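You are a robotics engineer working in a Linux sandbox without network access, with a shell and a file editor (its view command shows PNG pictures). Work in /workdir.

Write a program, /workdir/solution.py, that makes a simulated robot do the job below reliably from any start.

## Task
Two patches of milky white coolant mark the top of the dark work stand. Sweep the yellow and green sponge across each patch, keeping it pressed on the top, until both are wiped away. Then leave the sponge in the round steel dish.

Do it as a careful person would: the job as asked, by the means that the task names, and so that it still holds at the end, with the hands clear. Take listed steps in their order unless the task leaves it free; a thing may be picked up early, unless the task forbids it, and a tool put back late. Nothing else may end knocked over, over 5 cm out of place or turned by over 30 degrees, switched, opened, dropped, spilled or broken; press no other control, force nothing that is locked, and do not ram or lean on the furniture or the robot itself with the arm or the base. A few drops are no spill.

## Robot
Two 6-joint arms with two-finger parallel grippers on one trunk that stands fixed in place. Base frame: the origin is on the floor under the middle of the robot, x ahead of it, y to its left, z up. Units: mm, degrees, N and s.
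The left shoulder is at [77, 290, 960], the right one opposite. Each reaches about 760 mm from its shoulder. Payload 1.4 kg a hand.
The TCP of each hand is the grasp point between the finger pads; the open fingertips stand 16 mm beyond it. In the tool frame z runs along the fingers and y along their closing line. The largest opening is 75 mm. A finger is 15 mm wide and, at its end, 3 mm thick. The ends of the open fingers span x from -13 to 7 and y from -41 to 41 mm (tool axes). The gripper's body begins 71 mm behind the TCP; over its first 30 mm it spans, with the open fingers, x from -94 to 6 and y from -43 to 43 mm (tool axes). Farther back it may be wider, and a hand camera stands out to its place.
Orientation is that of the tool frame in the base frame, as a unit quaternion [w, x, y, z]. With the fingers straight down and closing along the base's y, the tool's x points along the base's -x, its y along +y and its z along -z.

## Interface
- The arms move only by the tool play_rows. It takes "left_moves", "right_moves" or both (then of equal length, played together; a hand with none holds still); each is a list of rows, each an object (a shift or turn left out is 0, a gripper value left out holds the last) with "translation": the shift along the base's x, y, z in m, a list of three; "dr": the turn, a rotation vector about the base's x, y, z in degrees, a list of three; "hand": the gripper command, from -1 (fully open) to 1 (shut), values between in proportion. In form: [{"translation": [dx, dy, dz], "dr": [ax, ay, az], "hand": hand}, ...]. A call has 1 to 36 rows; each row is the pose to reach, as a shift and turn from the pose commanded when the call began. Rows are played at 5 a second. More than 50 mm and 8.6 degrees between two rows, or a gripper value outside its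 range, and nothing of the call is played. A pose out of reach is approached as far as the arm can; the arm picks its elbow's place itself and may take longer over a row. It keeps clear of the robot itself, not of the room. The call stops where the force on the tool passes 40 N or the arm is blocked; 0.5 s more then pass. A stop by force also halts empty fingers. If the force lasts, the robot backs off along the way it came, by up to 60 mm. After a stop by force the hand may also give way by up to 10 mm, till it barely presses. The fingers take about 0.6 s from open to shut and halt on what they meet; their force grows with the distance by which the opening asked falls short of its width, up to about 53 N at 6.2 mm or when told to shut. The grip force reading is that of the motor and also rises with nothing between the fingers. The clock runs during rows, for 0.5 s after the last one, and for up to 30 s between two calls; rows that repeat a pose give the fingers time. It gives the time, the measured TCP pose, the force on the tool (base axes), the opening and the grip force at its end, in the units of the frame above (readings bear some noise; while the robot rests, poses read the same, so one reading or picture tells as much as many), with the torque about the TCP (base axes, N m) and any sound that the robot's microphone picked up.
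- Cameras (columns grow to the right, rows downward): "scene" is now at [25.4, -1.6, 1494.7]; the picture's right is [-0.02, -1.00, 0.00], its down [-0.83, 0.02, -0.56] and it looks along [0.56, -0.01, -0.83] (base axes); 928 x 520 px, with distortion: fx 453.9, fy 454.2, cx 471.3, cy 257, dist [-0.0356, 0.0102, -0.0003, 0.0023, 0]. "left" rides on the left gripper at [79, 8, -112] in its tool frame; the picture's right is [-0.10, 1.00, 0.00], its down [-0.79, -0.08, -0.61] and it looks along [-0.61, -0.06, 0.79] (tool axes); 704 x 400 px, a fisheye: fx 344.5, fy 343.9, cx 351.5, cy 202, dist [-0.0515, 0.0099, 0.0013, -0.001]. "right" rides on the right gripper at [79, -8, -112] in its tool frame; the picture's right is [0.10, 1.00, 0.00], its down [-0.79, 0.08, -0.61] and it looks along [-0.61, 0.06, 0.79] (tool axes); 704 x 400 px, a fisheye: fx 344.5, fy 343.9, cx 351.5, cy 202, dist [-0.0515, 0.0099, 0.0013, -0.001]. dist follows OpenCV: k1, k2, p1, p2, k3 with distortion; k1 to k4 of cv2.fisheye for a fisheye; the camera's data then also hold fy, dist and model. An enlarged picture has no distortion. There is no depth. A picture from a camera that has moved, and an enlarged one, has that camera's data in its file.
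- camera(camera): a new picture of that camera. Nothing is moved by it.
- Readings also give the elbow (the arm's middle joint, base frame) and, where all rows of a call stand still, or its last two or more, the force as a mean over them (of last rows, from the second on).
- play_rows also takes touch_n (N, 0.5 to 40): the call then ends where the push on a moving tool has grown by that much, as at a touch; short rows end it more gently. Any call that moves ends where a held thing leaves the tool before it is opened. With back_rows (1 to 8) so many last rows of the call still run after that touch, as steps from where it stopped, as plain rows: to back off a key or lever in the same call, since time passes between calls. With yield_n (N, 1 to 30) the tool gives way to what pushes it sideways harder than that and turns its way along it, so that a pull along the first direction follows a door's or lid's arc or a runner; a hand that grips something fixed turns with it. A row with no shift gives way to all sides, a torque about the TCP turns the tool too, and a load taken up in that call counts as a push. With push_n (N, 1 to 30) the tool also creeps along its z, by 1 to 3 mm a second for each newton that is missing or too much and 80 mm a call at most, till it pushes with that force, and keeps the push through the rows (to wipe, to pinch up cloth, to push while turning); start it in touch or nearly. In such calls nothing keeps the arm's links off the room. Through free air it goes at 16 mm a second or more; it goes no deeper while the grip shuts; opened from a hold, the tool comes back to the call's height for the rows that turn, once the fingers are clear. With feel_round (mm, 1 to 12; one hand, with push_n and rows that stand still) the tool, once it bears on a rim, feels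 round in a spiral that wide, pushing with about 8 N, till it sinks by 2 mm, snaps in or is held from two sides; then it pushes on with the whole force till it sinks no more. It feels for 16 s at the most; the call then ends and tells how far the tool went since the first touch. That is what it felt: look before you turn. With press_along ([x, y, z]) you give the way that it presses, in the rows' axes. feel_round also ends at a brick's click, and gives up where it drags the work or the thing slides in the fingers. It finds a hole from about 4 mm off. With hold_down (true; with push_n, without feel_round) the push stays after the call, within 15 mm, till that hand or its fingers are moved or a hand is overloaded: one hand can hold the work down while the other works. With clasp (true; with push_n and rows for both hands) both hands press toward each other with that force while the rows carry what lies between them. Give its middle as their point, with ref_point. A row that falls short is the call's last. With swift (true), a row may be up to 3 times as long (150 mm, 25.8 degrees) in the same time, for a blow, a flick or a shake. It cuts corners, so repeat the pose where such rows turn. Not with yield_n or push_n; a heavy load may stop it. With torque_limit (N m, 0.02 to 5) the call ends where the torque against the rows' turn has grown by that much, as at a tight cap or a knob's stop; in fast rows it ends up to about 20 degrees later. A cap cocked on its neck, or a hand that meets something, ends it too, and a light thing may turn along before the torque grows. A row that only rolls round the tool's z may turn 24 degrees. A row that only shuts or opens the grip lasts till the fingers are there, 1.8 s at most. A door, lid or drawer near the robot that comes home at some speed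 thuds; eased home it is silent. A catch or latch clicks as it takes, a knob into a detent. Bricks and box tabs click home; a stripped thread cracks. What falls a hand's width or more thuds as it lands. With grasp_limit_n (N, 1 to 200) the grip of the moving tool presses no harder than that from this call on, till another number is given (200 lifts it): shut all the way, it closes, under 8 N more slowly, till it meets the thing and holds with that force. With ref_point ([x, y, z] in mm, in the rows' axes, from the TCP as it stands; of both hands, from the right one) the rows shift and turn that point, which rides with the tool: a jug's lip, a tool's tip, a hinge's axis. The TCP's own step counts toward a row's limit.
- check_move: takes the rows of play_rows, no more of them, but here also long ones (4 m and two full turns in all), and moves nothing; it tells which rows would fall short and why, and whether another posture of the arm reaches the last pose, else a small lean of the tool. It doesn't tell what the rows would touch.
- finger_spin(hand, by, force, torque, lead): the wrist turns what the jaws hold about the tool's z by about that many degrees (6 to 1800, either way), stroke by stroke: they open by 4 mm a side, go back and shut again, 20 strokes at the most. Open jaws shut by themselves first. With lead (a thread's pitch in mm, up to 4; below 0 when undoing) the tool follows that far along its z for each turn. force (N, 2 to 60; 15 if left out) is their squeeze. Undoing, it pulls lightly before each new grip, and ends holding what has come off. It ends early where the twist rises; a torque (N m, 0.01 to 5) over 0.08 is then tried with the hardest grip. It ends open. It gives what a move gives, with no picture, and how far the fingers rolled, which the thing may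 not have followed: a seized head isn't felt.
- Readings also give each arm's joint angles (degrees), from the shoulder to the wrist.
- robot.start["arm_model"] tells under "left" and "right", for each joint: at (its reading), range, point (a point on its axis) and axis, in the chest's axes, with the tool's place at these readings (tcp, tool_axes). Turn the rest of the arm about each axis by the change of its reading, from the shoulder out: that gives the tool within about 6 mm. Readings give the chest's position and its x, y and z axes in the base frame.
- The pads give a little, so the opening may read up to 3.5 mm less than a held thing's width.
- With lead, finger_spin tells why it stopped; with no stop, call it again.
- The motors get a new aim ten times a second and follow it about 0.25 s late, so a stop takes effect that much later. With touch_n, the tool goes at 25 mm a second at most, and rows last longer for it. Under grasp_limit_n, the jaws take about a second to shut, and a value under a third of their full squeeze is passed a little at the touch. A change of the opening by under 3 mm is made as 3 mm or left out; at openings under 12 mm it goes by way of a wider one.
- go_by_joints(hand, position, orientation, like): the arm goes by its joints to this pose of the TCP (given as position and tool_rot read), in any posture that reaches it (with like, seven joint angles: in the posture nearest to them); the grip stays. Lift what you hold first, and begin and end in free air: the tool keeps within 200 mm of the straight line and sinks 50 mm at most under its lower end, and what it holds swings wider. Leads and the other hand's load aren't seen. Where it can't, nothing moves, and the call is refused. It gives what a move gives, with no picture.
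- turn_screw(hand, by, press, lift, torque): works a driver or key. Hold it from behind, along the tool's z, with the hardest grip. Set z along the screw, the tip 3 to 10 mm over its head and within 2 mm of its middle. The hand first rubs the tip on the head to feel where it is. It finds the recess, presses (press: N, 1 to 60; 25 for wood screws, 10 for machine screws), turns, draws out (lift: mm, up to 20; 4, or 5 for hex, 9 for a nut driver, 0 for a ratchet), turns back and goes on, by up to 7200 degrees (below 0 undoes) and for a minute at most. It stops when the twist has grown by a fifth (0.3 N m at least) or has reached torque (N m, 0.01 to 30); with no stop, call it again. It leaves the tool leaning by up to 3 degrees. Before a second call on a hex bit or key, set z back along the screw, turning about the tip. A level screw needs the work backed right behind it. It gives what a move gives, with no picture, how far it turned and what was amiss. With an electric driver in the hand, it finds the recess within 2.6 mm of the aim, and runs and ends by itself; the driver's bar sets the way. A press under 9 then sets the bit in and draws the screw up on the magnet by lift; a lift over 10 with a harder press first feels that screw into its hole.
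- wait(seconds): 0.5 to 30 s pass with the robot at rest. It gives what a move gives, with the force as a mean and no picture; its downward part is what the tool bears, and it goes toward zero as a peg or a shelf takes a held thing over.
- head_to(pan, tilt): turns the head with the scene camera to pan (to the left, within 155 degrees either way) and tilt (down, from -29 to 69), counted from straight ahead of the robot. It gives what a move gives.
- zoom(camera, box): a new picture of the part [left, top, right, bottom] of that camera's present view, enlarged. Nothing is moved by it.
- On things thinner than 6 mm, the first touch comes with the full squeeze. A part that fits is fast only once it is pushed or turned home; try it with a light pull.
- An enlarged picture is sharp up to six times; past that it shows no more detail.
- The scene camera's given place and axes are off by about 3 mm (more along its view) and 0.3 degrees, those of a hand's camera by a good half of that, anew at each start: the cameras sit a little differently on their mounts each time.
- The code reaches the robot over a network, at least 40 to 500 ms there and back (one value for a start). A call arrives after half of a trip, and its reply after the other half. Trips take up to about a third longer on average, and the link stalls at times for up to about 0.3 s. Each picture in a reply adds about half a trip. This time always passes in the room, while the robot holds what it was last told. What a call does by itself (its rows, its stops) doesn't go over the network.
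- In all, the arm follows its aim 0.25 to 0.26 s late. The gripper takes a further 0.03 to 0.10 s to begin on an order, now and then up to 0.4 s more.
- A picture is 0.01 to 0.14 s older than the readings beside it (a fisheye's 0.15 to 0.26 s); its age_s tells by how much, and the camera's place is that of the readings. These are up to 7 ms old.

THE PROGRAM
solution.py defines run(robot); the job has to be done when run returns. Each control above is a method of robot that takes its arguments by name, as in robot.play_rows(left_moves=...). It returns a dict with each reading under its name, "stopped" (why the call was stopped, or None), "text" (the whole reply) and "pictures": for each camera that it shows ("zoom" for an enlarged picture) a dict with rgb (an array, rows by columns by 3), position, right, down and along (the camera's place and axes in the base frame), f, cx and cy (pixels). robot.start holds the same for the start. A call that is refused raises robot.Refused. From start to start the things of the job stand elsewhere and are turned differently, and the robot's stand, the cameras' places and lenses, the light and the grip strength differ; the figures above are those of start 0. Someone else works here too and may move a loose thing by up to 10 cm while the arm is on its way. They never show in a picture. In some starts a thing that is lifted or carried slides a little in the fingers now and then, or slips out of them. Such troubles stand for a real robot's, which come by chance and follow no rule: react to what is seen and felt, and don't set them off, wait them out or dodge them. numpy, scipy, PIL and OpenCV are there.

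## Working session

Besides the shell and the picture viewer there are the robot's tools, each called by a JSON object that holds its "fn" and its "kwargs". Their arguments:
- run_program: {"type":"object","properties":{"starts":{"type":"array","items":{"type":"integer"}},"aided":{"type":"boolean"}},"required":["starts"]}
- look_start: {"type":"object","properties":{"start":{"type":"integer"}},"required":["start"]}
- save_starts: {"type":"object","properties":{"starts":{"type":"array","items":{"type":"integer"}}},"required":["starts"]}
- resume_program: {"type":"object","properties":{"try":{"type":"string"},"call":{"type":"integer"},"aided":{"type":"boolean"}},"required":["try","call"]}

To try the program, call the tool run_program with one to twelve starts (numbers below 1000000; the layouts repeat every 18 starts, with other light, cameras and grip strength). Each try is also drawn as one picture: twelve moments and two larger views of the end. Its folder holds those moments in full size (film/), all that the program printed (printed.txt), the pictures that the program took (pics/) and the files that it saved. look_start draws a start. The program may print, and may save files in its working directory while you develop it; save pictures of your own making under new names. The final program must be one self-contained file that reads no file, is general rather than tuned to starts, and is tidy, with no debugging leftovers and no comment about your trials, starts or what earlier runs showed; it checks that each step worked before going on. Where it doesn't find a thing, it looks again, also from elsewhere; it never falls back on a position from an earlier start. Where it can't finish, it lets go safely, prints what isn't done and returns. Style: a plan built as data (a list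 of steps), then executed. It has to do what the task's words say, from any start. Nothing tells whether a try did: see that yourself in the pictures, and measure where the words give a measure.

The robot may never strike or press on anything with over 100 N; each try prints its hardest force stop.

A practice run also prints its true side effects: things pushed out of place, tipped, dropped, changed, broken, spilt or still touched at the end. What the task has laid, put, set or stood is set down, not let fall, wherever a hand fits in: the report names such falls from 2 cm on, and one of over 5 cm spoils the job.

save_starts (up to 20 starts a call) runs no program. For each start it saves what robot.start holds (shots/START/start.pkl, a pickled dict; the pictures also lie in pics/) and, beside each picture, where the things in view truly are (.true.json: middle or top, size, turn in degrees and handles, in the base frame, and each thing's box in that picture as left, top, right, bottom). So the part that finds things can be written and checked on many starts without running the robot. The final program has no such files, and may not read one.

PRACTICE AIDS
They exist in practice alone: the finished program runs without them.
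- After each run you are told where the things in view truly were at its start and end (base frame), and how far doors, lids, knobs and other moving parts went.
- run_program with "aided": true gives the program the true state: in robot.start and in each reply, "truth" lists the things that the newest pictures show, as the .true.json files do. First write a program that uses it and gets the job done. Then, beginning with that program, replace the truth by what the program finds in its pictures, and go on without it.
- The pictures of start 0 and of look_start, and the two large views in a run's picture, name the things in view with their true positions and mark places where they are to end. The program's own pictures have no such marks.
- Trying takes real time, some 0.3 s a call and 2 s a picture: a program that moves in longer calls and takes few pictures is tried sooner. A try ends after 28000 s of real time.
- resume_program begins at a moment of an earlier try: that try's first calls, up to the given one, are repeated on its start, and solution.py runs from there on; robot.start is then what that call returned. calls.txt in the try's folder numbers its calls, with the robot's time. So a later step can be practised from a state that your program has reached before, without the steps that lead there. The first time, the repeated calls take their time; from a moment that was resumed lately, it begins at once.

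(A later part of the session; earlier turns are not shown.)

```bash
cd /workdir && wc -l dev/core.py dev/harness.py && sed -n 1,420p dev/core.py
```

```text
  922 dev/core.py
   42 dev/harness.py
  964 total
"""Wipe the two coolant patches off the work stand with the sponge, then leave it in the dish.

Lengths are in mm, angles in degrees and forces in N. A pose is a 4 x 4 matrix in the base frame.
"""
from collections import namedtuple
from itertools import product

import cv2
import numpy as np
from scipy import ndimage
from scipy.optimize import least_squares
from scipy.spatial.transform import Rotation

# Sizes of the furniture and of the things of the job.
TOP = 720.0
SPONGE_LENGTH, SPONGE_WIDTH, SPONGE_HEIGHT = 95.0, 65.0, 32.0
SPONGE_CORNER, SPONGE_GREEN = 7.5, 4.0
DISH_RADIUS, DISH_HEIGHT = 74.0, 42.0
TALLEST = 90

# The plan view covers what the arms can reach, at one pixel a millimetre.
PLAN_ORIGIN = np.array([200.0, -360.0])
PLAN_SHAPE = (660, 720)

# Points on the outside of the gripper and of its camera, in the tool frame.
GRIPPER = np.array(
    [(x, y, -71) for x in (-94, -60, -27, 6) for y in (-58, -30, 0, 30, 58)]
    + [(x, y, -30) for x in (-45, -20, 6) for y in (-52, 52)]
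    + [(x, y, -97) for x in (64, 94) for y in (-22, 0, 22)]
    + [(x, y, -127) for x in (64, 94) for y in (-22, 0, 22)], float)
FINGER_REACH = 16.0
TIP_HEIGHT = 12.0
OPEN, PINCH = -1.0, 0.2
HOVER, POISED = 55.0, 30.0
UP = np.array([0.0, 0.0, 1.0])
DIRECTIONS = np.array([(np.cos(a), np.sin(a)) for a in np.radians(np.arange(0, 360, 5))])


class Trouble(Exception):
    """A step did not work out; the message says what was seen or felt."""


# ---------------------------------------------------------------------------------- geometry

def make_pose(position, rotation=np.eye(3)):
    pose = np.eye(4)
    pose[:3, :3], pose[:3, 3] = rotation, position
    return pose


def turn(vector):
    return Rotation.from_rotvec(vector, degrees=True).as_matrix()


def turn_between(a, b):
    """The rotation vector, in base axes, that takes pose a to pose b."""
    return Rotation.from_matrix(b[:3, :3] @ a[:3, :3].T).as_rotvec(degrees=True)


def pointing_down(yaw=0.0, pitch=0.0, roll=0.0):
    """Fingers down, leaned away from the hand's camera by pitch and along the jaws by roll."""
    return turn(UP * yaw) @ turn([roll, 0, 0]) @ turn([0, 180 - pitch, 0])


def heading(pose):
    return np.degrees(np.arctan2(-pose[0, 1], pose[1, 1]))


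def shifted(pose, shift):
    return make_pose(pose[:3, 3] + shift, pose[:3, :3])


def backed_off(tool, distance):
    return shifted(tool, -distance * tool[:3, 2])


def lying_at(xy, yaw):
    """The pose of the sponge as it lies on the top: origin in its middle, x along its length."""
    return make_pose([xy[0], xy[1], TOP + SPONGE_HEIGHT / 2], turn(UP * yaw))


def transform(poses, points):
    return points @ np.swapaxes(poses[..., :3, :3], -1, -2) + poses[..., None, :3, 3]


def path_between(a, b, step):
    """Poses along the straight way from a to b; the wrist never turns round through the back."""
    swing = heading(b) - heading(a)
    lean = turn_between(a, make_pose(b[:3, 3], turn(-UP * swing) @ b[:3, :3]))
    shift = b[:3, 3] - a[:3, 3]
    count = int(max(np.linalg.norm(shift) / step, (abs(swing) + np.linalg.norm(lean)) / 6)) + 1
    return [make_pose(a[:3, 3] + s * shift, turn(UP * s * swing) @ turn(s * lean) @ a[:3, :3])
            for s in np.arange(1, count + 1) / count]


def sponge_outline(height):
    """Points round the sponge at a height over its middle, in its own frame."""
    arc = np.radians(np.linspace(0, 90, 7))
    corner = (np.array([SPONGE_LENGTH, SPONGE_WIDTH]) / 2
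              + SPONGE_CORNER * (np.c_[np.cos(arc), np.sin(arc)] - 1))
    ring = np.vstack([corner * signs for signs in product((1, -1), repeat=2)])
    return np.c_[ring, np.full(len(ring), height)]


SPONGE = np.vstack([sponge_outline(SPONGE_HEIGHT / 2), sponge_outline(-SPONGE_HEIGHT / 2)])
SPONGE_FACE = np.vstack([sponge_outline(SPONGE_HEIGHT / 2 - down) for down in (0, SPONGE_GREEN)])
SPONGE_SOLE = np.array([(x, y, -SPONGE_HEIGHT / 2)
                        for x in np.linspace(-0.5, 0.5, 7) * SPONGE_LENGTH
                        for y in np.linspace(-0.5, 0.5, 5) * SPONGE_WIDTH])


class Kinematics:
    """One arm's model, to judge many tool poses at once before any of them is tried."""

    def __init__(self, start, side):
        model = start["arm_model"][side]
        chest = make_pose(start["chest position"], np.array(start["chest axes"]).T)
        used = np.linalg.norm(model["axis"], axis=1) > 0.5
        self.rest = np.array(model["at"])[used]
        self.limits = np.array(model["range"])[used] + [7, -7]
        self.limits[2, 0] = 26
        self.points = transform(chest, np.array(model["point"])[used])
        self.axes = np.array(model["axis"])[used] @ chest[:3, :3].T
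        self.tool = chest @ make_pose(model["tcp"], np.array(model["tool_axes"]).T)
        self.base = self.points[0, :2]

    def forward(self, angles):
        """Tool poses, and the places and axes of the joints, for rows of joint angles."""
        frames = np.tile(np.eye(4), (len(angles), 1, 1))
        places, axes = [], []
        for point, axis, change in zip(self.points, self.axes, (angles - self.rest).T):
            places.append(frames[:, :3, :3] @ point + frames[:, :3, 3])
            axes.append(frames[:, :3, :3] @ axis)
            joint = np.tile(np.eye(4), (len(angles), 1, 1))
            joint[:, :3, :3] = turn(change[:, None] * axis)
            joint[:, :3, 3] = point - joint[:, :3, :3] @ point
            frames = frames @ joint
        return frames @ self.tool, np.stack(places, 1), np.stack(axes, 1)

    def solve(self, goals):
        """Whether each pose is reached well inside the joints' ranges, and the joints' places."""
        goals = np.asarray(goals)
        angles = np.tile([20.0, 50.0, 80.0, 40.0, 90.0, 0.0], (len(goals), 1))
        for _ in range(20):
            tools, places, axes = self.forward(angles)
            twist = Rotation.from_matrix(goals[:, :3, :3] @ tools[:, :3, :3].swapaxes(1, 2))
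            miss = np.c_[goals[:, :3, 3] - tools[:, :3, 3], 200 * twist.as_rotvec()]
            effect = np.dstack([np.cross(axes, tools[:, None, :3, 3] - places), 200 * axes])
            step = np.degrees(np.linalg.solve(effect @ effect.swapaxes(1, 2) + 200 * np.eye(6),
                                              effect @ miss[..., None])[..., 0])
            angles += step / np.maximum(1, np.abs(step).max(1, keepdims=True) / 25)
            angles[:, 2] = np.maximum(angles[:, 2], 20)
        angles[:, 5] = (angles[:, 5] + 180) % 360 - 180
        inside = ((angles > self.limits[:, 0]) & (angles < self.limits[:, 1])).all(1)
        return inside & (np.linalg.norm(miss, axis=1) < 2), places


# ------------------------------------------------------------------------------------ seeing

def camera_axes(picture):
    return np.column_stack([picture["right"], picture["down"], picture["along"]])


def intrinsics(picture):
    return np.array([[picture["f"], 0, picture["cx"]],
                     [0, picture.get("fy", picture["f"]), picture["cy"]], [0, 0, 1.0]])


def sight_lines(picture, points):
    """Where points lie on the camera's ideal image plane, one unit ahead of it."""
    local = (np.atleast_2d(points) - picture["position"]) @ camera_axes(picture)
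    return local[:, :2] / local[:, 2:]


def fisheye_pixels(picture, points):
    return cv2.fisheye.distortPoints(sight_lines(picture, points)[:, None], intrinsics(picture),
                                     np.array(picture["dist"], float))[:, 0]


def plan_view(picture, height):
    """An enlarged scene picture redrawn as seen from above; rows run along x, columns along y."""
    corner = np.r_[PLAN_ORIGIN, TOP + height] - picture["position"]
    warp = intrinsics(picture) @ camera_axes(picture).T @ np.c_[[0, 1, 0], [1, 0, 0], corner]
    return cv2.warpPerspective(picture["rgb"].astype(np.float32), warp, PLAN_SHAPE[::-1],
                               flags=cv2.INTER_LINEAR | cv2.WARP_INVERSE_MAP,
                               borderMode=cv2.BORDER_REPLICATE)


def plan_points(mask):
    return np.argwhere(mask) + PLAN_ORIGIN


def plan_lookup(plan, points):
    cells = np.clip(np.rint(points[..., :2] - PLAN_ORIGIN), 0, np.array(PLAN_SHAPE) - 1)
    return plan[cells[..., 0].astype(int), cells[..., 1].astype(int)]


def plan_shadow(picture, points):
    """The part of the plan view that a convex body hides from the scene camera."""
    eye = picture["position"]
    cells = eye[:2] + (points - eye)[:, :2] * (eye[2] - TOP) / (eye[2] - points[:, 2:]) - PLAN_ORIGIN
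    return convex_mask(cells[:, ::-1], PLAN_SHAPE)


def grown(mask, by):
    """A mask widened by so many pixels, or narrowed if that is negative."""
    disc = cv2.getStructuringElement(cv2.MORPH_ELLIPSE, (2 * abs(by) + 1,) * 2)
    return (cv2.dilate if by > 0 else cv2.erode)(mask.astype(np.uint8), disc) > 0


def blobs(mask, least):
    count, labels, stats, _ = cv2.connectedComponentsWithStats(mask.astype(np.uint8), None, 4)
    return [labels == k for k in range(1, count) if stats[k, cv2.CC_STAT_AREA] >= least]


def hull_points(mask):
    return cv2.convexHull(cv2.findNonZero(mask.astype(np.uint8)))


def convex_mask(pixels, shape):
    hull = cv2.convexHull(np.rint(pixels).astype(np.int32))
    return cv2.fillConvexPoly(np.zeros(shape, np.uint8), hull, 1) > 0


def gradient(image):
    smooth = cv2.GaussianBlur(image, (0, 0), 1.2)
    return cv2.Sobel(smooth, -1, 1, 0) / 8, cv2.Sobel(smooth, -1, 0, 1) / 8


def sponge_green(rgb):
    """The mask of the sponge's scouring face. Its yellow is no guide: bright light bleaches it."""
    r, g, b = np.moveaxis(cv2.GaussianBlur(rgb.astype(np.float32), (0, 0), 0.8), 2, 0)
    return (g - np.maximum(r, b) > 0.12 * g + 3) & (b - r < 0.5 * (g - r))


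def find_sponge(picture):
    """The pose of the lying sponge in a scene picture, from the outline of its upper face."""
    for face in blobs(grown(grown(sponge_green(plan_view(picture, SPONGE_HEIGHT - 2)), -2), 2), 4000):
        (column, row), sides, angle = cv2.minAreaRect(hull_points(face))
        if abs(max(sides) - SPONGE_LENGTH) < 14 and abs(min(sides) - SPONGE_WIDTH) < 12:
            return lying_at(PLAN_ORIGIN + [row, column], (sides[0] > sides[1]) * 90 - angle)
    return None


def find_dish(picture):
    """The middle of the dish in a scene picture: a circle of its rim's size that is bright inside."""
    grey = plan_view(picture, DISH_HEIGHT).mean(2)
    gx, gy = gradient(grey)
    strength = gx ** 2 + gy ** 2 + 6 ** 2
    y, x = np.mgrid[-80:81, -80:81]
    radius = np.hypot(x, y) + 1e-6
    ring = np.exp(-0.5 * ((radius - DISH_RADIUS) / 1.5) ** 2)
    ring /= ring.sum() * radius ** 2
    rim = (cv2.filter2D((gx ** 2 - gy ** 2) / strength, -1, ring * (x ** 2 - y ** 2))
           + cv2.filter2D(2 * gx * gy / strength, -1, ring * 2 * x * y))
    rim[cv2.blur(grey, (101, 101)) < 0.9 * np.median(grey)] = 0
    best = np.unravel_index(rim.argmax(), rim.shape)
    return PLAN_ORIGIN + best if rim[best] > 0.22 else None


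class Stand:
    """The stand's top as a clear scene picture shows it: bare places, patches and clutter."""

    def __init__(self, picture, dish, sponge):
        view = plan_view(picture, 0)
        smooth = np.hypot(*gradient(view)).max(2) < 7
        tint = cv2.blur((view[..., 1] - view[..., 0]) / (view[..., 1] + 20), (5, 5))
        smooth &= tint < np.median(tint[200:450, 200:520]) + 0.06
        regions = blobs(grown(grown(smooth, -2), 2), 300)
        cores = blobs(grown(smooth, -8), 20000)
        if not cores:
            raise Trouble("the stand's top is not in view")
        self.top = grown(convex_mask(hull_points(max(cores, key=np.sum)), PLAN_SHAPE), 8)
        bare = max(regions, key=lambda region: (region & self.top).sum())
        self.inset = ndimage.distance_transform_edt(self.top)
        rim = np.array([(*(dish + DISH_RADIUS * (0.85 + 0.15 * up) * way), TOP + up * DISH_HEIGHT)
                        for way in DIRECTIONS for up in (0, 1)])
        known = grown(plan_shadow(picture, rim) | plan_shadow(picture, transform(sponge, SPONGE)), 6)
        self.patches = [grown(region, 2) for region in regions
                        if self._is_patch(region, view, bare, known)]
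        for patch in self.patches:
            known |= grown(patch, 5)
        self.clutter = self._heights(picture, grown(grown(~bare & ~known, -3), 3))

    @staticmethod
    def _is_patch(region, view, bare, known):
        """A patch is pale, creamier than the top and flat: bare top lies all round it."""
        if region.sum() > 8000 or (region & known).sum() > 0.2 * region.sum():
            return False
        ring = grown(region, 11) & ~grown(region, 7) & ~known
        if (ring & bare).sum() <= 0.85 * ring.sum():
            return False
        inside, around = np.median(view[region], 0), np.median(view[bare], 0)
        creamy = inside[2] / inside[1] < 0.985 * around[2] / around[1]
        return creamy and inside.mean() > np.median(view[ring & bare]) + 25

    def _heights(self, picture, covered):
        """How tall a thing standing at each place could be and still fit into the covered pixels."""
        eye = picture["position"]
        foot = (eye[:2] - PLAN_ORIGIN)[::-1]
        heights = np.zeros(PLAN_SHAPE, np.float32)
        standing = covered & (self.inset > 4)
        for height in range(10, TALLEST + 1, 10):
            heights[standing] = height
            scale = (eye[2] - TOP) / (eye[2] - TOP - height)
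            standing &= cv2.warpAffine(grown(covered, 2).astype(np.uint8),
                                       np.c_[scale * np.eye(2), (1 - scale) * foot],
                                       PLAN_SHAPE[::-1], borderValue=1,
                                       flags=cv2.INTER_NEAREST | cv2.WARP_INVERSE_MAP) > 0
        return heights


def remains(picture, patch):
    """Points of pale coolant that a scene picture still shows on and round a patch."""
    view = plan_view(picture, 0).mean(2)
    edges = np.hypot(*gradient(view)) > 6
    lift = cv2.GaussianBlur(view, (0, 0), 1.0)
    lift -= cv2.morphologyEx(lift, cv2.MORPH_OPEN, np.ones((71, 71), np.uint8))
    area = grown(patch, 10)
    level = np.percentile(lift[grown(patch, 20) & ~area], 50)
    pale = grown(edges, 2) & area & (lift > level + 20)
    return plan_points(sum(blobs(pale, 8), np.zeros(PLAN_SHAPE)))


def fit_sponge(picture, guess, leeway):
    """The sponge's pose that explains its green outline in a hand picture, or None if none does.
    The guess is taken to be right within the leeway."""
    zone = SPONGE_FACE + np.sign(SPONGE_FACE) * [leeway, leeway, 0]
    zone = convex_mask(fisheye_pixels(picture, transform(guess, zone)), picture["rgb"].shape[:2])
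    faces = blobs(grown(grown(sponge_green(picture["rgb"]) & zone, -2), 2), 1500)
    if not faces:
        return None
    outline = cv2.fisheye.undistortPoints(hull_points(max(faces, key=np.sum)).astype(float),
                                          intrinsics(picture), np.array(picture["dist"], float))
    seen = (outline[:, 0] @ DIRECTIONS.T).max(0)

    def pose_of(x):
        return make_pose(x[:3], turn([x[3], x[4], 0]) @ turn(UP * x[5]))

    def misfit(x):
        drawn = (sight_lines(picture, transform(pose_of(x), SPONGE_FACE)) @ DIRECTIONS.T).max(0)
        return np.r_[picture["f"] * (drawn - seen), 0.3 * x[3:5]]

    fit = least_squares(misfit, np.r_[guess[:3, 3], 0, 0, heading(guess)], loss="soft_l1")
    fit = least_squares(misfit, fit.x, loss="cauchy")
    good = np.percentile(np.abs(fit.fun), 70) < 2.0 and np.hypot(*fit.x[3:5]) < 14
    return pose_of(fit.x) if good else None


# ------------------------------------------------------------------------------------ moving

class Link:
    """The robot, with its latest readings."""

    def __init__(self, robot):
        self.robot, self.now = robot, robot.start

    def call(self, control, **arguments):
        try:
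            reply = getattr(self.robot, control)(**arguments)
        except self.robot.Refused as refusal:
            raise Trouble(f"{control} was refused: {refusal}") from refusal
        if "left_position" in reply:
            self.now = reply
        return reply

    def picture(self, camera):
        return self.call("camera", camera=camera)["pictures"][camera]


class Hand:
    """One arm. Its joints are soft, so `aim` is the commanded pose and `pose` the measured one."""

    def __init__(self, link, side):
        self.link, self.side = link, side
        self.model = Kinematics(link.now, side)
        self.outward = 1 if side == "left" else -1
        self.aim = self.pose

    def reading(self, name):
        return self.link.now[f"{self.side}_{name}"]

    @property
    def pose(self):
        w, x, y, z = self.reading("tool_rot")
        return make_pose(self.reading("position"), Rotation.from_quat([x, y, z, w]).as_matrix())

    @property
    def support(self):
        """The upward force on the tool."""
        return self.reading("contact_force")[2]

    def picture(self):
        return self.link.picture(self.side)

    @property
    def squeezing(self):
        return self.reading("grip_force") > 2.5 and self.reading("finger_gap") < 60

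    def play(self, poses, grip=None):
        """Runs through the poses and returns why the robot stopped early, or None."""
        for first in range(0, len(poses), 36):
            part = poses[first:first + 36]
            rows = [{"translation": ((pose[:3, 3] - self.aim[:3, 3]) / 1000).tolist(),
                     "dr": turn_between(self.aim, pose).tolist()} for pose in part]
            if grip is not None:
                rows = [dict(row, hand=grip) for row in rows]
            stopped = self.link.call("play_rows", **{f"{self.side}_moves": rows})["stopped"]
            self.aim = self.pose if stopped else part[-1]
            if stopped:
                return stopped
        return None

    def move(self, goal, step=25, rest=0):
        """Moves the aim to the goal. A sponge that yields in the jaws is reported as lost, so
        such a stop counts only if the squeeze has gone too."""
        for _ in range(4):
            stopped = self.play(path_between(self.aim, goal, step) + [goal] * rest)
            if not (stopped and "left the tool" in stopped and self.squeezing):
                break
```

```bash
cd /workdir && sed -n 420,1100p dev/core.py; cat dev/harness.py
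```

```text
                break
        if stopped:
            raise Trouble(f"the {self.side} arm {stopped}")
        if np.linalg.norm(self.pose[:3, 3] - goal[:3, 3]) > 50:
            self.aim = self.pose
            raise Trouble(f"the {self.side} arm fell short of its goal")

    def steer(self, goal, step=15, gain=1.0):
        """Moves the aim by what the measured pose still lacks to the goal."""
        shift, twist = goal[:3, 3] - self.pose[:3, 3], turn_between(self.pose, goal)
        self.move(make_pose(self.aim[:3, 3] + gain * shift, turn(twist) @ self.aim[:3, :3]), step)

    def settle(self, goal, within=(4, 4, 4), step=15, tries=6):
        """Steers until the measured pose is at the goal, within so much along each tool axis."""
        for _ in range(tries):
            lack = (goal[:3, 3] - self.pose[:3, 3]) @ goal[:3, :3]
            if (np.abs(lack) < within).all() and np.linalg.norm(turn_between(self.pose, goal)) < 2:
                return
            self.steer(goal, step)

    def grip(self, command):
        """Sets the jaws. The yielding sponge can end such a call early, so it is repeated."""
        for _ in range(4):
            if not self.play([self.aim] * 5, grip=command):
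                return

    def rise(self, height):
        """Takes the TCP up to a height over the top, drawing in if the arm is nearly stretched."""
        here = self.pose
        lift = TOP + height - here[2, 3]
        if lift <= 0:
            return
        inward = np.r_[self.model.base - here[:2, 3], 0]
        inward /= np.linalg.norm(inward)
        goals = [shifted(here, UP * lift + inward * drawn) for drawn in (0, 15, 30, 45, 60, 80)]
        self.move(goals[int(np.argmax(self.model.solve(goals)[0]))])

    def park(self, aside=0):
        """Takes the empty hand up and out of the scene camera's view of the stand."""
        goal = make_pose([240, self.outward * (285 + aside), 1000], pointing_down(0, 5))
        if np.linalg.norm(self.pose[:3, 3] - goal[:3, 3]) > 30:
            self.rise(TALLEST + 50)
            self.move(goal, 35)


# How the sponge is held: the tool's pose in the sponge's frame; the shift and the tilt by which
# the arm's readings differ from the scene; and the sponge's outline in the hand's picture.
Hold = namedtuple("Hold", "hand grasp shift tilt outline")


def grasps(pitches, rolls):
    """Tool poses across the sponge's width, in its frame, with a cost; the most upright first."""
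    options = []
    for pitch, roll in product(pitches, rolls):
        rotation = pointing_down(0, pitch, roll)
        tips = np.array([(x, y, FINGER_REACH) for x in (-13, 7) for y in (-35, 35)]) @ rotation.T
        middle = np.array([0, 0, FINGER_REACH - 10]) @ rotation.T - [3, 0, 0]
        lowest = TIP_HEIGHT - 0.45 * abs(roll) - SPONGE_HEIGHT / 2
        position = [-middle[0], -middle[1], lowest - tips[:, 2].min()]
        options.append((abs(pitch - 5) + 3 * abs(roll), make_pose(position, rotation)))
    return sorted(options, key=lambda option: option[0])


FAR_GRASPS = grasps(range(-15, 36, 5), range(-10, 11, 5))
DISH_GRASPS = grasps(range(-10, 26, 5), (-5, 0, 5))


# ----------------------------------------------------------------------------------- the job

class Job:
    """What is known about the stand, and the actions that the plan's steps are made of."""

    def __init__(self, robot):
        self.link = Link(robot)
        self.hands = [Hand(self.link, side) for side in ("left", "right")]
        self.head = None
        self.scene = None
        self.stand = self.dish = self.sponge = self.hold = None
        self.patches = []
        self.unwiped = []

    # Looking.

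    def aim_head(self, pan=0, tilt=58):
        if self.head != (pan, tilt):
            self.link.call("head_to", pan=pan, tilt=tilt)
            self.head, self.scene = (pan, tilt), self.link.picture("scene")

    def look(self, low=PLAN_ORIGIN + 20, high=PLAN_ORIGIN + PLAN_SHAPE - 20):
        """An enlarged scene picture of the top between two corners."""
        corners = [(x, y, TOP) for x in (low[0], high[0]) for y in (low[1], high[1])]
        pixels = (sight_lines(self.scene, np.array(corners)) * self.scene["f"]
                  + [self.scene["cx"], self.scene["cy"]])
        pixels = np.clip(pixels, 0, self.scene["rgb"].shape[1::-1])
        box = [int(value) for value in (*pixels.min(0), *pixels.max(0))]
        return self.link.call("zoom", camera="scene", box=box)["pictures"]["zoom"]

    def survey(self, patches_wanted=0):
        """With both hands empty and aside, finds the dish, the sponge and the clutter."""
        missing = None
        for pan, tilt, aside in ((0, 58, 0), (12, 52, 0), (-12, 64, 35), (0, 46, 35)):
            for hand in self.hands:
                hand.park(aside)
            self.aim_head(pan, tilt)
            picture = self.look()
            dish, sponge = find_dish(picture), find_sponge(picture)
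            if dish is None or sponge is None:
                missing = "the dish" if dish is None else "the sponge"
                continue
            self.dish, self.sponge, self.stand = dish, sponge, Stand(picture, dish, sponge)
            if len(self.stand.patches) >= patches_wanted:
                return picture
            missing = "a patch"
        raise Trouble(f"{missing} was not found from any view")

    def dish_has_moved(self):
        """Looks for the dish anew and notes where it is."""
        dish = find_dish(self.look())
        if dish is None:
            return False
        moved = np.linalg.norm(dish - self.dish) > 6
        self.dish = dish
        return moved

    # Judging poses.

    def nearest_hand(self, xy):
        return min(self.hands, key=lambda hand: np.linalg.norm(hand.model.base - xy))

    def obstacles(self, margin, with_dish=True):
        """The heights of the things on the top, widened by a margin."""
        heights = self.stand.clutter.copy()
        if with_dish:
            middle = np.rint(self.dish - PLAN_ORIGIN).astype(int)[::-1].tolist()
            disc = cv2.circle(np.zeros_like(heights), middle, int(DISH_RADIUS), DISH_HEIGHT, -1)
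            heights = np.maximum(heights, disc)
        return cv2.dilate(heights, cv2.getStructuringElement(cv2.MORPH_ELLIPSE,
                                                             (2 * margin + 1,) * 2))

    @staticmethod
    def clear(poses, points, heights):
        """For each pose, whether points that ride with it stay above the obstacles."""
        placed = transform(np.asarray(poses), points)
        below = plan_lookup(heights, placed)
        return ((below == 0) | (placed[..., 2] - TOP > below + 8)).all(-1)

    def usable(self, hand, tools, heights):
        """For each tool pose, whether the arm reaches it and the gripper touches nothing."""
        tools = np.asarray(tools)
        fine = self.clear(tools, GRIPPER, heights)
        if fine.any():
            fine[fine] = hand.model.solve(tools[fine])[0]
        return fine

    def grasp_options(self, hand, lying, choices):
        """The sponge poses (either end ahead) and grasps that work, the most upright first."""
        flips = np.eye(4), make_pose(np.zeros(3), turn(UP * 180))
        options = [(cost, sponge @ flip, grasp)
                   for cost, grasp in choices for sponge in lying for flip in flips]
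        tools = [sponge @ grasp for _, sponge, grasp in options]
        heights = self.obstacles(10)
        fine = self.usable(hand, tools, heights)
        options = [(option, tool) for option, tool, ok in zip(options, tools, fine) if ok]
        if not options:
            return []
        fine = self.usable(hand, [backed_off(tool, HOVER) for _, tool in options], heights)
        return [option for (option, _), ok in zip(options, fine) if ok]

    def tool_for(self, sponge):
        """The tool pose, as the arm reads it, that brings the held sponge to a pose."""
        hold = self.hold
        return make_pose(sponge[:3, 3] + hold.shift, hold.tilt @ sponge[:3, :3]) @ hold.grasp

    def held_pose(self):
        """Where the held sponge is in the scene."""
        pose = self.hold.hand.pose @ np.linalg.inv(self.hold.grasp)
        return make_pose(pose[:3, 3] - self.hold.shift, self.hold.tilt.T @ pose[:3, :3])

    def free_places(self, spacing=20, yaws=range(-90, 91, 15)):
        """Poses in which the sponge can lie well on the top, clear of everything."""
        grid = np.zeros(PLAN_SHAPE, bool)
        grid[::spacing, ::spacing] = True
        places = np.array([lying_at(xy, yaw) for yaw in yaws
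                           for xy in plan_points(grid & (self.stand.inset > 75))])
        return places[self.clear(places, SPONGE_SOLE, self.obstacles(22))]

    # Handling the sponge.

    def approach(self, hand, tool):
        """Brings the empty hand over the clutter and down to a pose near the sponge."""
        inward = np.r_[hand.model.base - tool[:2, 3], 0]
        hand.move(shifted(tool, 70 * UP + 40 * inward / np.linalg.norm(inward)), 35)
        hand.move(tool)

    def line_up(self, hand, sponge, grasp):
        """Lowers the open jaws round the sponge by the hand's camera; returns the sponge's pose."""
        planned, distance = sponge, HOVER
        for _ in range(10):
            sponge = fit_sponge(hand.picture(), sponge, 40 if distance == HOVER else 14)
            if (sponge is None or np.linalg.norm(sponge[:3, 3] - planned[:3, 3]) > 32
                    or abs(heading(np.linalg.inv(planned) @ sponge)) > 15):
                raise Trouble("the sponge is not where it was seen")
            goal = sponge @ grasp
            lack = np.abs((backed_off(goal, distance) - hand.pose)[:3, 3] @ goal[:3, :3])
            if distance == 0 and (lack < (8, 6, 4)).all():
                return sponge
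            if distance == HOVER:
                distance = POISED
            elif (lack < (5, 2.5, 5)).all():
                distance = 0
            hand.settle(backed_off(goal, distance), (3, 1.5, 2) if distance else (4, 3, 1.5), 10)
        raise Trouble("the jaws could not be lined up with the sponge")

    def outline_in_jaws(self, hand):
        """The sponge's outline in the hand's picture if it is pinched between the jaws, or None."""
        picture = hand.picture()
        column, row = fisheye_pixels(picture, transform(hand.pose, np.array([[12.0, 0, 0]])))[0]
        window = np.s_[int(row) - 25:int(row), int(column) - 12:int(column) + 12]
        for blob in blobs(grown(grown(sponge_green(picture["rgb"]), -3), 3), 4000):
            if hand.squeezing and blob[window].mean() > 0.4:
                blob[int(row):] = False
                return blob
        return None

    def pick_up(self, hand, choices):
        """Takes the sponge from where the last survey saw it and lifts it clear of the top."""
        options = self.grasp_options(hand, [self.sponge], choices)
        if not options:
            raise Trouble(f"the {hand.side} hand cannot reach round the sponge")
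        _, planned, grasp = options[0]
        self.approach(hand, backed_off(planned @ grasp, HOVER))
        sponge = self.line_up(hand, planned, grasp)
        hand.grip(PINCH)
        self.hold = Hold(hand, np.linalg.inv(sponge) @ hand.pose, (sponge - planned)[:3, 3],
                         sponge[:3, :3] @ turn(-UP * heading(sponge)), None)
        self.lift(25)
        outline = self.outline_in_jaws(hand)
        if outline is None:
            raise Trouble("the sponge did not come up with the hand")
        self.hold = self.hold._replace(outline=outline)

    def check_hold(self):
        """Makes sure that the sponge still sits in the jaws as it did."""
        outline = self.outline_in_jaws(self.hold.hand)
        if outline is None:
            raise Trouble("the sponge has slipped out of the jaws")
        if (outline & self.hold.outline).sum() < 0.75 * (outline | self.hold.outline).sum():
            raise Trouble("the sponge has shifted in the jaws")

    def lift(self, height):
        """Raises the held sponge until its underside is so high over the top."""
        hand = self.hold.hand
        rise = TOP + height + SPONGE_HEIGHT / 2 - self.held_pose()[2, 3]
        if rise > 4:
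            hand.settle(shifted(hand.pose, UP * rise), (20, 20, 6), tries=2)

    def carry(self, place, least_height=25):
        """Carries the sponge to above a place, no higher than the things on the way demand."""
        hand, heights = self.hold.hand, self.obstacles(15)
        here = self.held_pose()
        here = lying_at(here[:2, 3], heading(here))
        for height in range(least_height, TALLEST + 30, 10):
            way = np.array(path_between(shifted(here, UP * (height - 8)),
                                        shifted(place, UP * (height - 8)), 15))
            if (self.clear(way[2:], SPONGE_SOLE, heights).all()
                    and self.clear(way[2:] @ self.hold.grasp, GRIPPER, heights).all()):
                break
        self.lift(height)
        goal = self.tool_for(shifted(place, UP * height))
        hand.move(shifted(goal, UP * (hand.aim[2, 3] - hand.pose[2, 3])), 20)
        self.check_hold()

    def touch_down(self, place, force, deepest):
        """Lowers the sponge onto a place until it bears with that force; returns the tool's
        height at first touch and the force reading in free air."""
        hand, goal = self.hold.hand, self.tool_for(place)
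        hand.settle(shifted(goal, UP * 11), (4, 4, 3), 10)
        hand.move(shifted(hand.aim, -UP * 2), rest=2)
        unloaded = hand.support
        for _ in range(14):
            hand.move(shifted(hand.aim, -UP * 3), rest=2)
            depth = goal[2, 3] - hand.pose[2, 3]
            if depth > deepest or (hand.support - unloaded > force and depth > -5):
                break
        return goal[2, 3], unloaded

    def let_go(self):
        """Opens the jaws and draws the fingers back along themselves."""
        hand, self.hold = self.hold.hand, None
        hand.grip(OPEN)
        hand.move(backed_off(hand.aim, HOVER + 15), 12)

    def set_down(self, place):
        self.touch_down(place, force=2.0, deepest=3)
        self.let_go()

    def sweeps_over(self, points):
        """Strokes that carry the sponge broadside right across the points, from bare top to bare
        top: the poses at their ends, along the line that keeps farthest from other things."""
        hand = self.hold.hand
        options = []
        for yaw, overrun in product(range(-120, 121, 10), (SPONGE_WIDTH / 2 + 4, 12)):
            axes = turn(UP * yaw)[:2, :2]
            low, high = (points @ axes).min(0), (points @ axes).max(0)
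            middle, spread = (low[0] + high[0]) / 2, max(8, (high[0] - low[0]) / 2 - 22)
            lanes = [[lying_at(axes @ (middle + side * spread, along), yaw)
                      for along in np.linspace(low[1] - overrun, high[1] + overrun, 5)]
                     for side in (0, 1, -1)]
            options.append((overrun, np.array(lanes)))
        poses = np.array([lanes.reshape(-1, 4, 4) for _, lanes in options])
        tools = np.array([[self.tool_for(pose) for pose in row] for row in poses])
        reached = self.usable(hand, tools.reshape(-1, 4, 4), self.obstacles(15))
        soles = transform(poses, SPONGE_SOLE)
        room = plan_lookup(ndimage.distance_transform_edt(self.obstacles(0) == 0), soles)
        room = room.min((1, 2))
        inset = plan_lookup(self.stand.inset, poses[..., :3, 3]).min(1)
        swing = np.array([abs(heading(row[0]) - heading(self.held_pose())) for row in poses])
        score = (np.minimum(room, 35) + np.minimum(inset, 55) / 2 - swing / 15
                 + [overrun / 2 for overrun, _ in options])
        score[~reached.reshape(len(options), -1).all(1) | (room < 3) | (inset < 15)] = -np.inf
        if np.isinf(score.max()):
            raise Trouble("there is no room to sweep across a patch")
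        return options[int(score.argmax())][1][:, (0, -1)]

    def wipe(self, points):
        """Sets the sponge down beside the points and sweeps it to and fro across them, pressed."""
        for _ in range(3):
            lanes = self.sweeps_over(points)
            self.carry(lanes[0, 0])
            if not self.dish_has_moved():
                break
        hand = self.hold.hand
        contact, unloaded = self.touch_down(lanes[0, 0], force=4.5, deepest=7)
        level = hand.aim[2, 3]
        lag = np.zeros((2, 3))
        for count, (lane, end) in enumerate(product((0, 1, 2, 0), (1, 0))):
            goal = self.tool_for(lanes[lane, end])
            aim = shifted(goal, lag[end])
            aim[2, 3] = level
            hand.move(aim, 13, rest=2)
            lag[end, :2] = np.clip((aim - hand.pose)[:2, 3], -25, 25)
            press, depth = hand.support - unloaded, contact - hand.pose[2, 3]
            if press > 8 or depth > 9:
                level += 3
            elif press < 3.5 and depth < 6:
                level -= 3
            if not hand.squeezing:
                raise Trouble("the sponge has slipped out of the jaws")
        self.lift(25)
        self.check_hold()

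    def show_patches(self):
        """Holds the sponge over the top at a place from which the arm hides none of the patches."""
        hand, eye = self.hold.hand, self.scene["position"]
        places = self.free_places(25, range(-90, 91, 30))
        tools = np.array([self.tool_for(shifted(place, UP * 25)) for place in places])
        reached, joints = hand.model.solve(tools)
        links = [(joints[:, a] + s * (joints[:, b] - joints[:, a]))[:, None]
                 for a, b in ((1, 2), (2, 3), (3, 5)) for s in np.linspace(0, 1, 5)]
        gripper = [transform(tools, GRIPPER), transform(places, SPONGE_SOLE) + UP * 25]
        spills = np.vstack([hull_points(patch)[:, 0, ::-1] + PLAN_ORIGIN for patch in self.patches])
        view = np.full(len(places), np.inf)
        for parts, radius in ((links, 50), (gripper, 8)):
            points = np.concatenate(parts, 1)
            scale = (eye[2] - TOP) / (eye[2] - points[..., 2])
            shadow = eye[:2] + scale[..., None] * (points[..., :2] - eye[:2])
            for spill in spills:
                gap = np.linalg.norm(shadow - spill, axis=2) - radius * scale
                view = np.minimum(view, gap.min(1))
        view[~(reached & self.clear(tools, GRIPPER, self.obstacles(15)))] = -np.inf
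        here = self.held_pose()
        effort = [np.linalg.norm((place - here)[:2, 3]) + abs(heading(place) - heading(here))
                  for place in places]
        best = int(np.argmax(np.minimum(view, 35) - np.array(effort) / 20))
        print("view", view[best].round(), places[best][:2, 3], round(heading(places[best])))
        if view[best] < 10:
            return False
        self.carry(places[best])
        return True

    def note_remains(self):
        """Looks closely at where the patches were and keeps what is left of each."""
        points = plan_points(sum(self.patches))
        picture = self.look(points.min(0) - 60, points.max(0) + 60)
        found = [remains(picture, patch) for patch in self.patches]
        self.unwiped = [left for left in found if len(left)]

    def hand_over(self, taker, choices):
        """Sets the sponge down where the other hand takes it most easily."""
        giver = self.hold.hand
        places = self.free_places()
        tools = [self.tool_for(shifted(place, UP * up)) for place in places for up in (0, 35)]
        places = places[self.usable(giver, tools, self.obstacles(15)).reshape(-1, 2).all(1)]
        for choice in choices:
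            options = self.grasp_options(taker, places, [choice])
            if options:
                break
        else:
            raise Trouble("there is no place that both hands reach")
        good = [sponge for _, sponge, _ in options if abs(heading(sponge)) <= 90]
        middle = np.mean([sponge[:2, 3] for sponge in good], 0)
        yaw = np.mean([heading(sponge) for sponge in good])
        place = min(good, key=lambda s: np.linalg.norm(s[:2, 3] - middle) + abs(heading(s) - yaw))
        self.carry(place)
        self.set_down(place)

    def take(self, hand, choices):
        """Makes sure that this hand holds the sponge."""
        if self.hold and self.hold.hand is hand:
            return
        if self.hold:
            self.hand_over(hand, choices)
        self.survey()
        self.pick_up(hand, choices)

    def recover(self):
        """Puts down what is held, if anything, and takes the hands away."""
        if self.hold:
            if self.hold.hand.squeezing:
                here = self.held_pose()
                self.touch_down(lying_at(here[:2, 3], heading(here)), force=2.0, deepest=3)
            self.let_go()
        for hand in self.hands:
            if hand.pose[2, 3] < TOP + 60:
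                hand.move(backed_off(hand.pose, HOVER), 12)
            hand.park()

    # The steps of the plan. Each first sees to what it needs, so it can be begun again.

    def find_things(self):
        for hand in self.hands:
            if hand.reading("finger_gap") < 70:
                hand.grip(OPEN)
        self.survey(patches_wanted=2)
        self.patches = sorted(self.stand.patches, key=np.sum)[-2:]
        self.unwiped = [plan_points(grown(patch, 3)) for patch in self.patches]

    def wipe_patches(self):
        hand = self.nearest_hand(plan_points(sum(self.patches)).mean(0))
        for _ in range(3):
            while self.unwiped:
                self.take(hand, FAR_GRASPS)
                self.wipe(self.unwiped[0])
                self.unwiped.pop(0)
            if self.hold and not self.show_patches():
                self.recover()
            self.note_remains()
            if not self.unwiped:
                return
        raise Trouble("coolant is still seen on the top")

    def put_sponge_in_dish(self):
        self.take(self.nearest_hand(self.dish), DISH_GRASPS)
        hand = self.hold.hand
        for _ in range(4):
            here = heading(self.held_pose())
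            places = [lying_at(self.dish, yaw)
                      for yaw in sorted(range(-90, 91, 15), key=lambda yaw: abs(yaw - here))]
            tools = [self.tool_for(shifted(place, UP * up)) for place in places for up in (0, 70)]
            fine = self.usable(hand, tools, self.obstacles(12)).reshape(-1, 2).all(1)
            if not fine.any():
                raise Trouble("the dish cannot be reached with this grasp")
            place = shifted(places[int(fine.argmax())], UP * 2)
            self.carry(place, int(DISH_HEIGHT) + 18)
            hand.settle(self.tool_for(shifted(place, UP * (DISH_HEIGHT + 6))), (3, 3, 5), 10)
            if not self.dish_has_moved():
                break
        self.set_down(place)
        self.survey()
        if np.linalg.norm(self.sponge[:2, 3] - self.dish) > 20:
            raise Trouble("the sponge does not lie in the dish")


Step = namedtuple("Step", "aim action attempts")

PLAN = [
    Step("find the patches, the sponge and the dish", Job.find_things, 2),
    Step("wipe both patches away", Job.wipe_patches, 8),
    Step("leave the sponge in the dish", Job.put_sponge_in_dish, 8),
]


def attempt(action, job, what):
    """Runs an action and tells whether it worked."""
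    try:
        action(job)
    except Trouble as trouble:
        print(f"Trying to {what}: {trouble}.")
        return False
    return True


def run(robot):
    job = Job(robot)
    for index, step in enumerate(PLAN):
        for _ in range(step.attempts):
            if attempt(step.action, job, step.aim):
                break
            attempt(Job.recover, job, "let go and clear the hands")
        else:
            print("Not done: " + "; ".join(left.aim for left in PLAN[index:]) + ".")
            return
    print("Done: both patches are wiped away and the sponge lies in the dish.")


# ---- development harness
import pickle as _pk, traceback as _tb, sys as _sys
_run = run
_T = []
def _note(*a): _T.append(' '.join(str(x) for x in a))
class _Spy:
    def __init__(s, robot): s._r=robot; s.start=robot.start; s.Refused=robot.Refused; s.log=[]
    def __getattr__(s, name):
        def f(**kw):
            r=getattr(s._r,name)(**kw)
            who=[]; fr=_sys._getframe(2)
            while fr and fr.f_code.co_name!='attempt': who.append(fr.f_code.co_name); fr=fr.f_back
            who='<'.join(w for w in who if w not in('play','call','f','g','move','picture','steer','take','wipe_patches','put_sponge_in_dish','outline_in_jaws'))
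            s.log.append((name,dict(kw,who=who),r))
            line=f"{len(s.log)} {who}"
            if name=='play_rows':
                h='left' if 'left_moves' in kw else 'right'
                line+=f" t{r['clock']} {h[0]} n{len(kw[h+'_moves'])} {r[h+'_position']} F{r[h+'_contact_force']} g{r[h+'_finger_gap']}/{r[h+'_grip_force']} q{[int(x) for x in r[h+'_joint angles']]} {r['stopped'] or ''}"
                if 'sound' in r['text'] or 'heard' in r['text']: line+=' SOUND '+' '.join(l for l in r['text'].split('\n') if 'sound' in l or 'heard' in l)
            else:
                for t in r.get('truth') or []:
                    if t['name'] in('sponge','steel parts dish'): line+=f" {t['name'][:6]}{t['centre']}"
            _note(line)
            return r
        return f
def _wrap(name,show):
    o=globals()[name]
    def g(*a,**k):
        r=o(*a,**k); _note('   ',name,show(r)); return r
    globals()[name]=g
_wrap('fit_sponge',lambda r: None if r is None else (r[:3,3].round(1).tolist(),round(float(heading(r)),1),np.degrees(r[:2,2]).round(1).tolist()))
_wrap('find_dish',lambda r:r); _wrap('find_sponge',lambda r:None if r is None else (r[:2,3].round(1).tolist(),round(float(heading(r))))); _wrap('remains',len)
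_p=print
def print(*a): _p(*a); _note('!!',*a)
def run(robot):
    spy=_Spy(robot)
    try: _run(spy)
    except Exception: print(_tb.format_exc()[-900:])
    finally:
        _pk.dump(spy.log,open('log.pkl','wb')); open('trace.txt','w').write('\n'.join(_T)+'\n')
```

```bash
cd /workdir && cat dev/core.py dev/harness.py > solution.py && python -c "import ast;ast.parse(open('solution.py').read())"
```

```text
(no output)
```

{"fn": "run_program", "kwargs": {"starts": [17,4], "aided": true}}

```text
start 17: the program ran to its end; ended at 116 s after 134 calls; force stops 0; side effects: crew sponge tipped; crew sponge was laid on the spill, not wiped over it; picture: runs/008_start17/film.png
truly, at the start (base frame, mm): sponge middle [472.0, -42.0, 736.0]; steel parts dish middle [368.0, 124.0, 741.0], turned 173.0 degrees; cast angle bracket middle [569.0, 101.0, 742.0], turned -69.0 degrees; cast angle bracket middle [571.0, 1.0, 742.0], turned -108.0 degrees; round aluminium billet middle [660.0, 150.0, 740.0], turned 30.0 degrees; turned pulley middle [655.0, 60.0, 733.0], turned 0.0 degrees; round aluminium billet middle [655.0, -30.0, 740.0], turned -30.0 degrees; stepped steel shaft middle [550.0, -278.0, 762.0], turned 120.0 degrees; dark work stand middle [475.0, -50.0, 360.0], turned -90.0 degrees; stepped steel shaft middle [665.0, -110.0, 762.0], turned -60.0 degrees; hex key middle [615.0, -190.0, 722.0], turned -80.0 degrees
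truly, at the end (base frame, mm): sponge middle [466.0, -50.0, 753.0]; steel parts dish middle [368.0, 124.0, 741.0], turned 173.0 degrees; low pedestal fan rotor middle [136.0, 571.0, 900.0], turned to 0.0 degrees (shut 0.0, open 360.0); stepped steel shaft middle [550.0, -278.0, 762.0], turned 120.0 degrees
truly, parts that move: low pedestal fan rotor turns from 0 (shut) to 360 (open) degrees: 0 at the start, 0 to 0 on the way, 0 at the end
Trying to wipe both patches away: the sponge is not where it was seen.
Trying to wipe both patches away: the sponge was not found from any view.
Trying to wipe both patches away: the sponge was not found from any view.
Trying to wipe both patches away: the sponge was not found from any view.
Trying to wipe both patches away: the sponge was not found from any view.
Trying to wipe both patches away: the sponge was not found from any view.
Trying to wipe both patches away: the sponge was not found from any view.
Trying to wipe both patches away: the sponge was not found from any view.
Not done: wipe both patches away; leave the sponge in the dish.

start 4: the program ran to its end; ended at 393 s after 272 calls; force stops 0; side effects: none; picture: runs/008_start4/film.png
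truly, at the start (base frame, mm): sponge middle [618.0, -48.0, 736.0]; steel parts dish middle [438.0, 152.0, 741.0], turned -11.0 degrees; cast angle bracket middle [669.0, 151.0, 742.0], turned -69.0 degrees; cast angle bracket middle [671.0, 51.0, 742.0], turned -108.0 degrees; stepped steel shaft middle [650.0, -228.0, 762.0], turned 120.0 degrees; dark work stand middle [575.0, 0.0, 360.0], turned -90.0 degrees; turned pulley middle [755.0, 110.0, 733.0], turned 0.0 degrees; round aluminium billet middle [760.0, 200.0, 740.0], turned 30.0 degrees; round aluminium billet middle [755.0, 20.0, 740.0], turned -30.0 degrees
truly, at the end (base frame, mm): sponge middle [494.0, -213.0, 736.0]; steel parts dish middle [438.0, 152.0, 741.0], turned -11.0 degrees; low pedestal fan rotor middle [236.0, 621.0, 900.0], turned to 0.0 degrees (shut 0.0, open 360.0)
truly, parts that move: low pedestal fan rotor turns from 0 (shut) to 360 (open) degrees: 0 at the start, 0 to 0 on the way, 0 at the end
Trying to wipe both patches away: the sponge has shifted in the jaws.
Trying to wipe both patches away: there is no room to sweep across a patch.
Trying to wipe both patches away: there is no room to sweep across a patch.
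Trying to wipe both patches away: there is no room to sweep across a patch.
Trying to wipe both patches away: there is no room to sweep across a patch.
Trying to wipe both patches away: there is no room to sweep across a patch.
Trying to wipe both patches away: there is no room to sweep across a patch.
Trying to wipe both patches away: there is no room to sweep across a patch.
Not done: wipe both patches away; leave the sponge in the dish.
```

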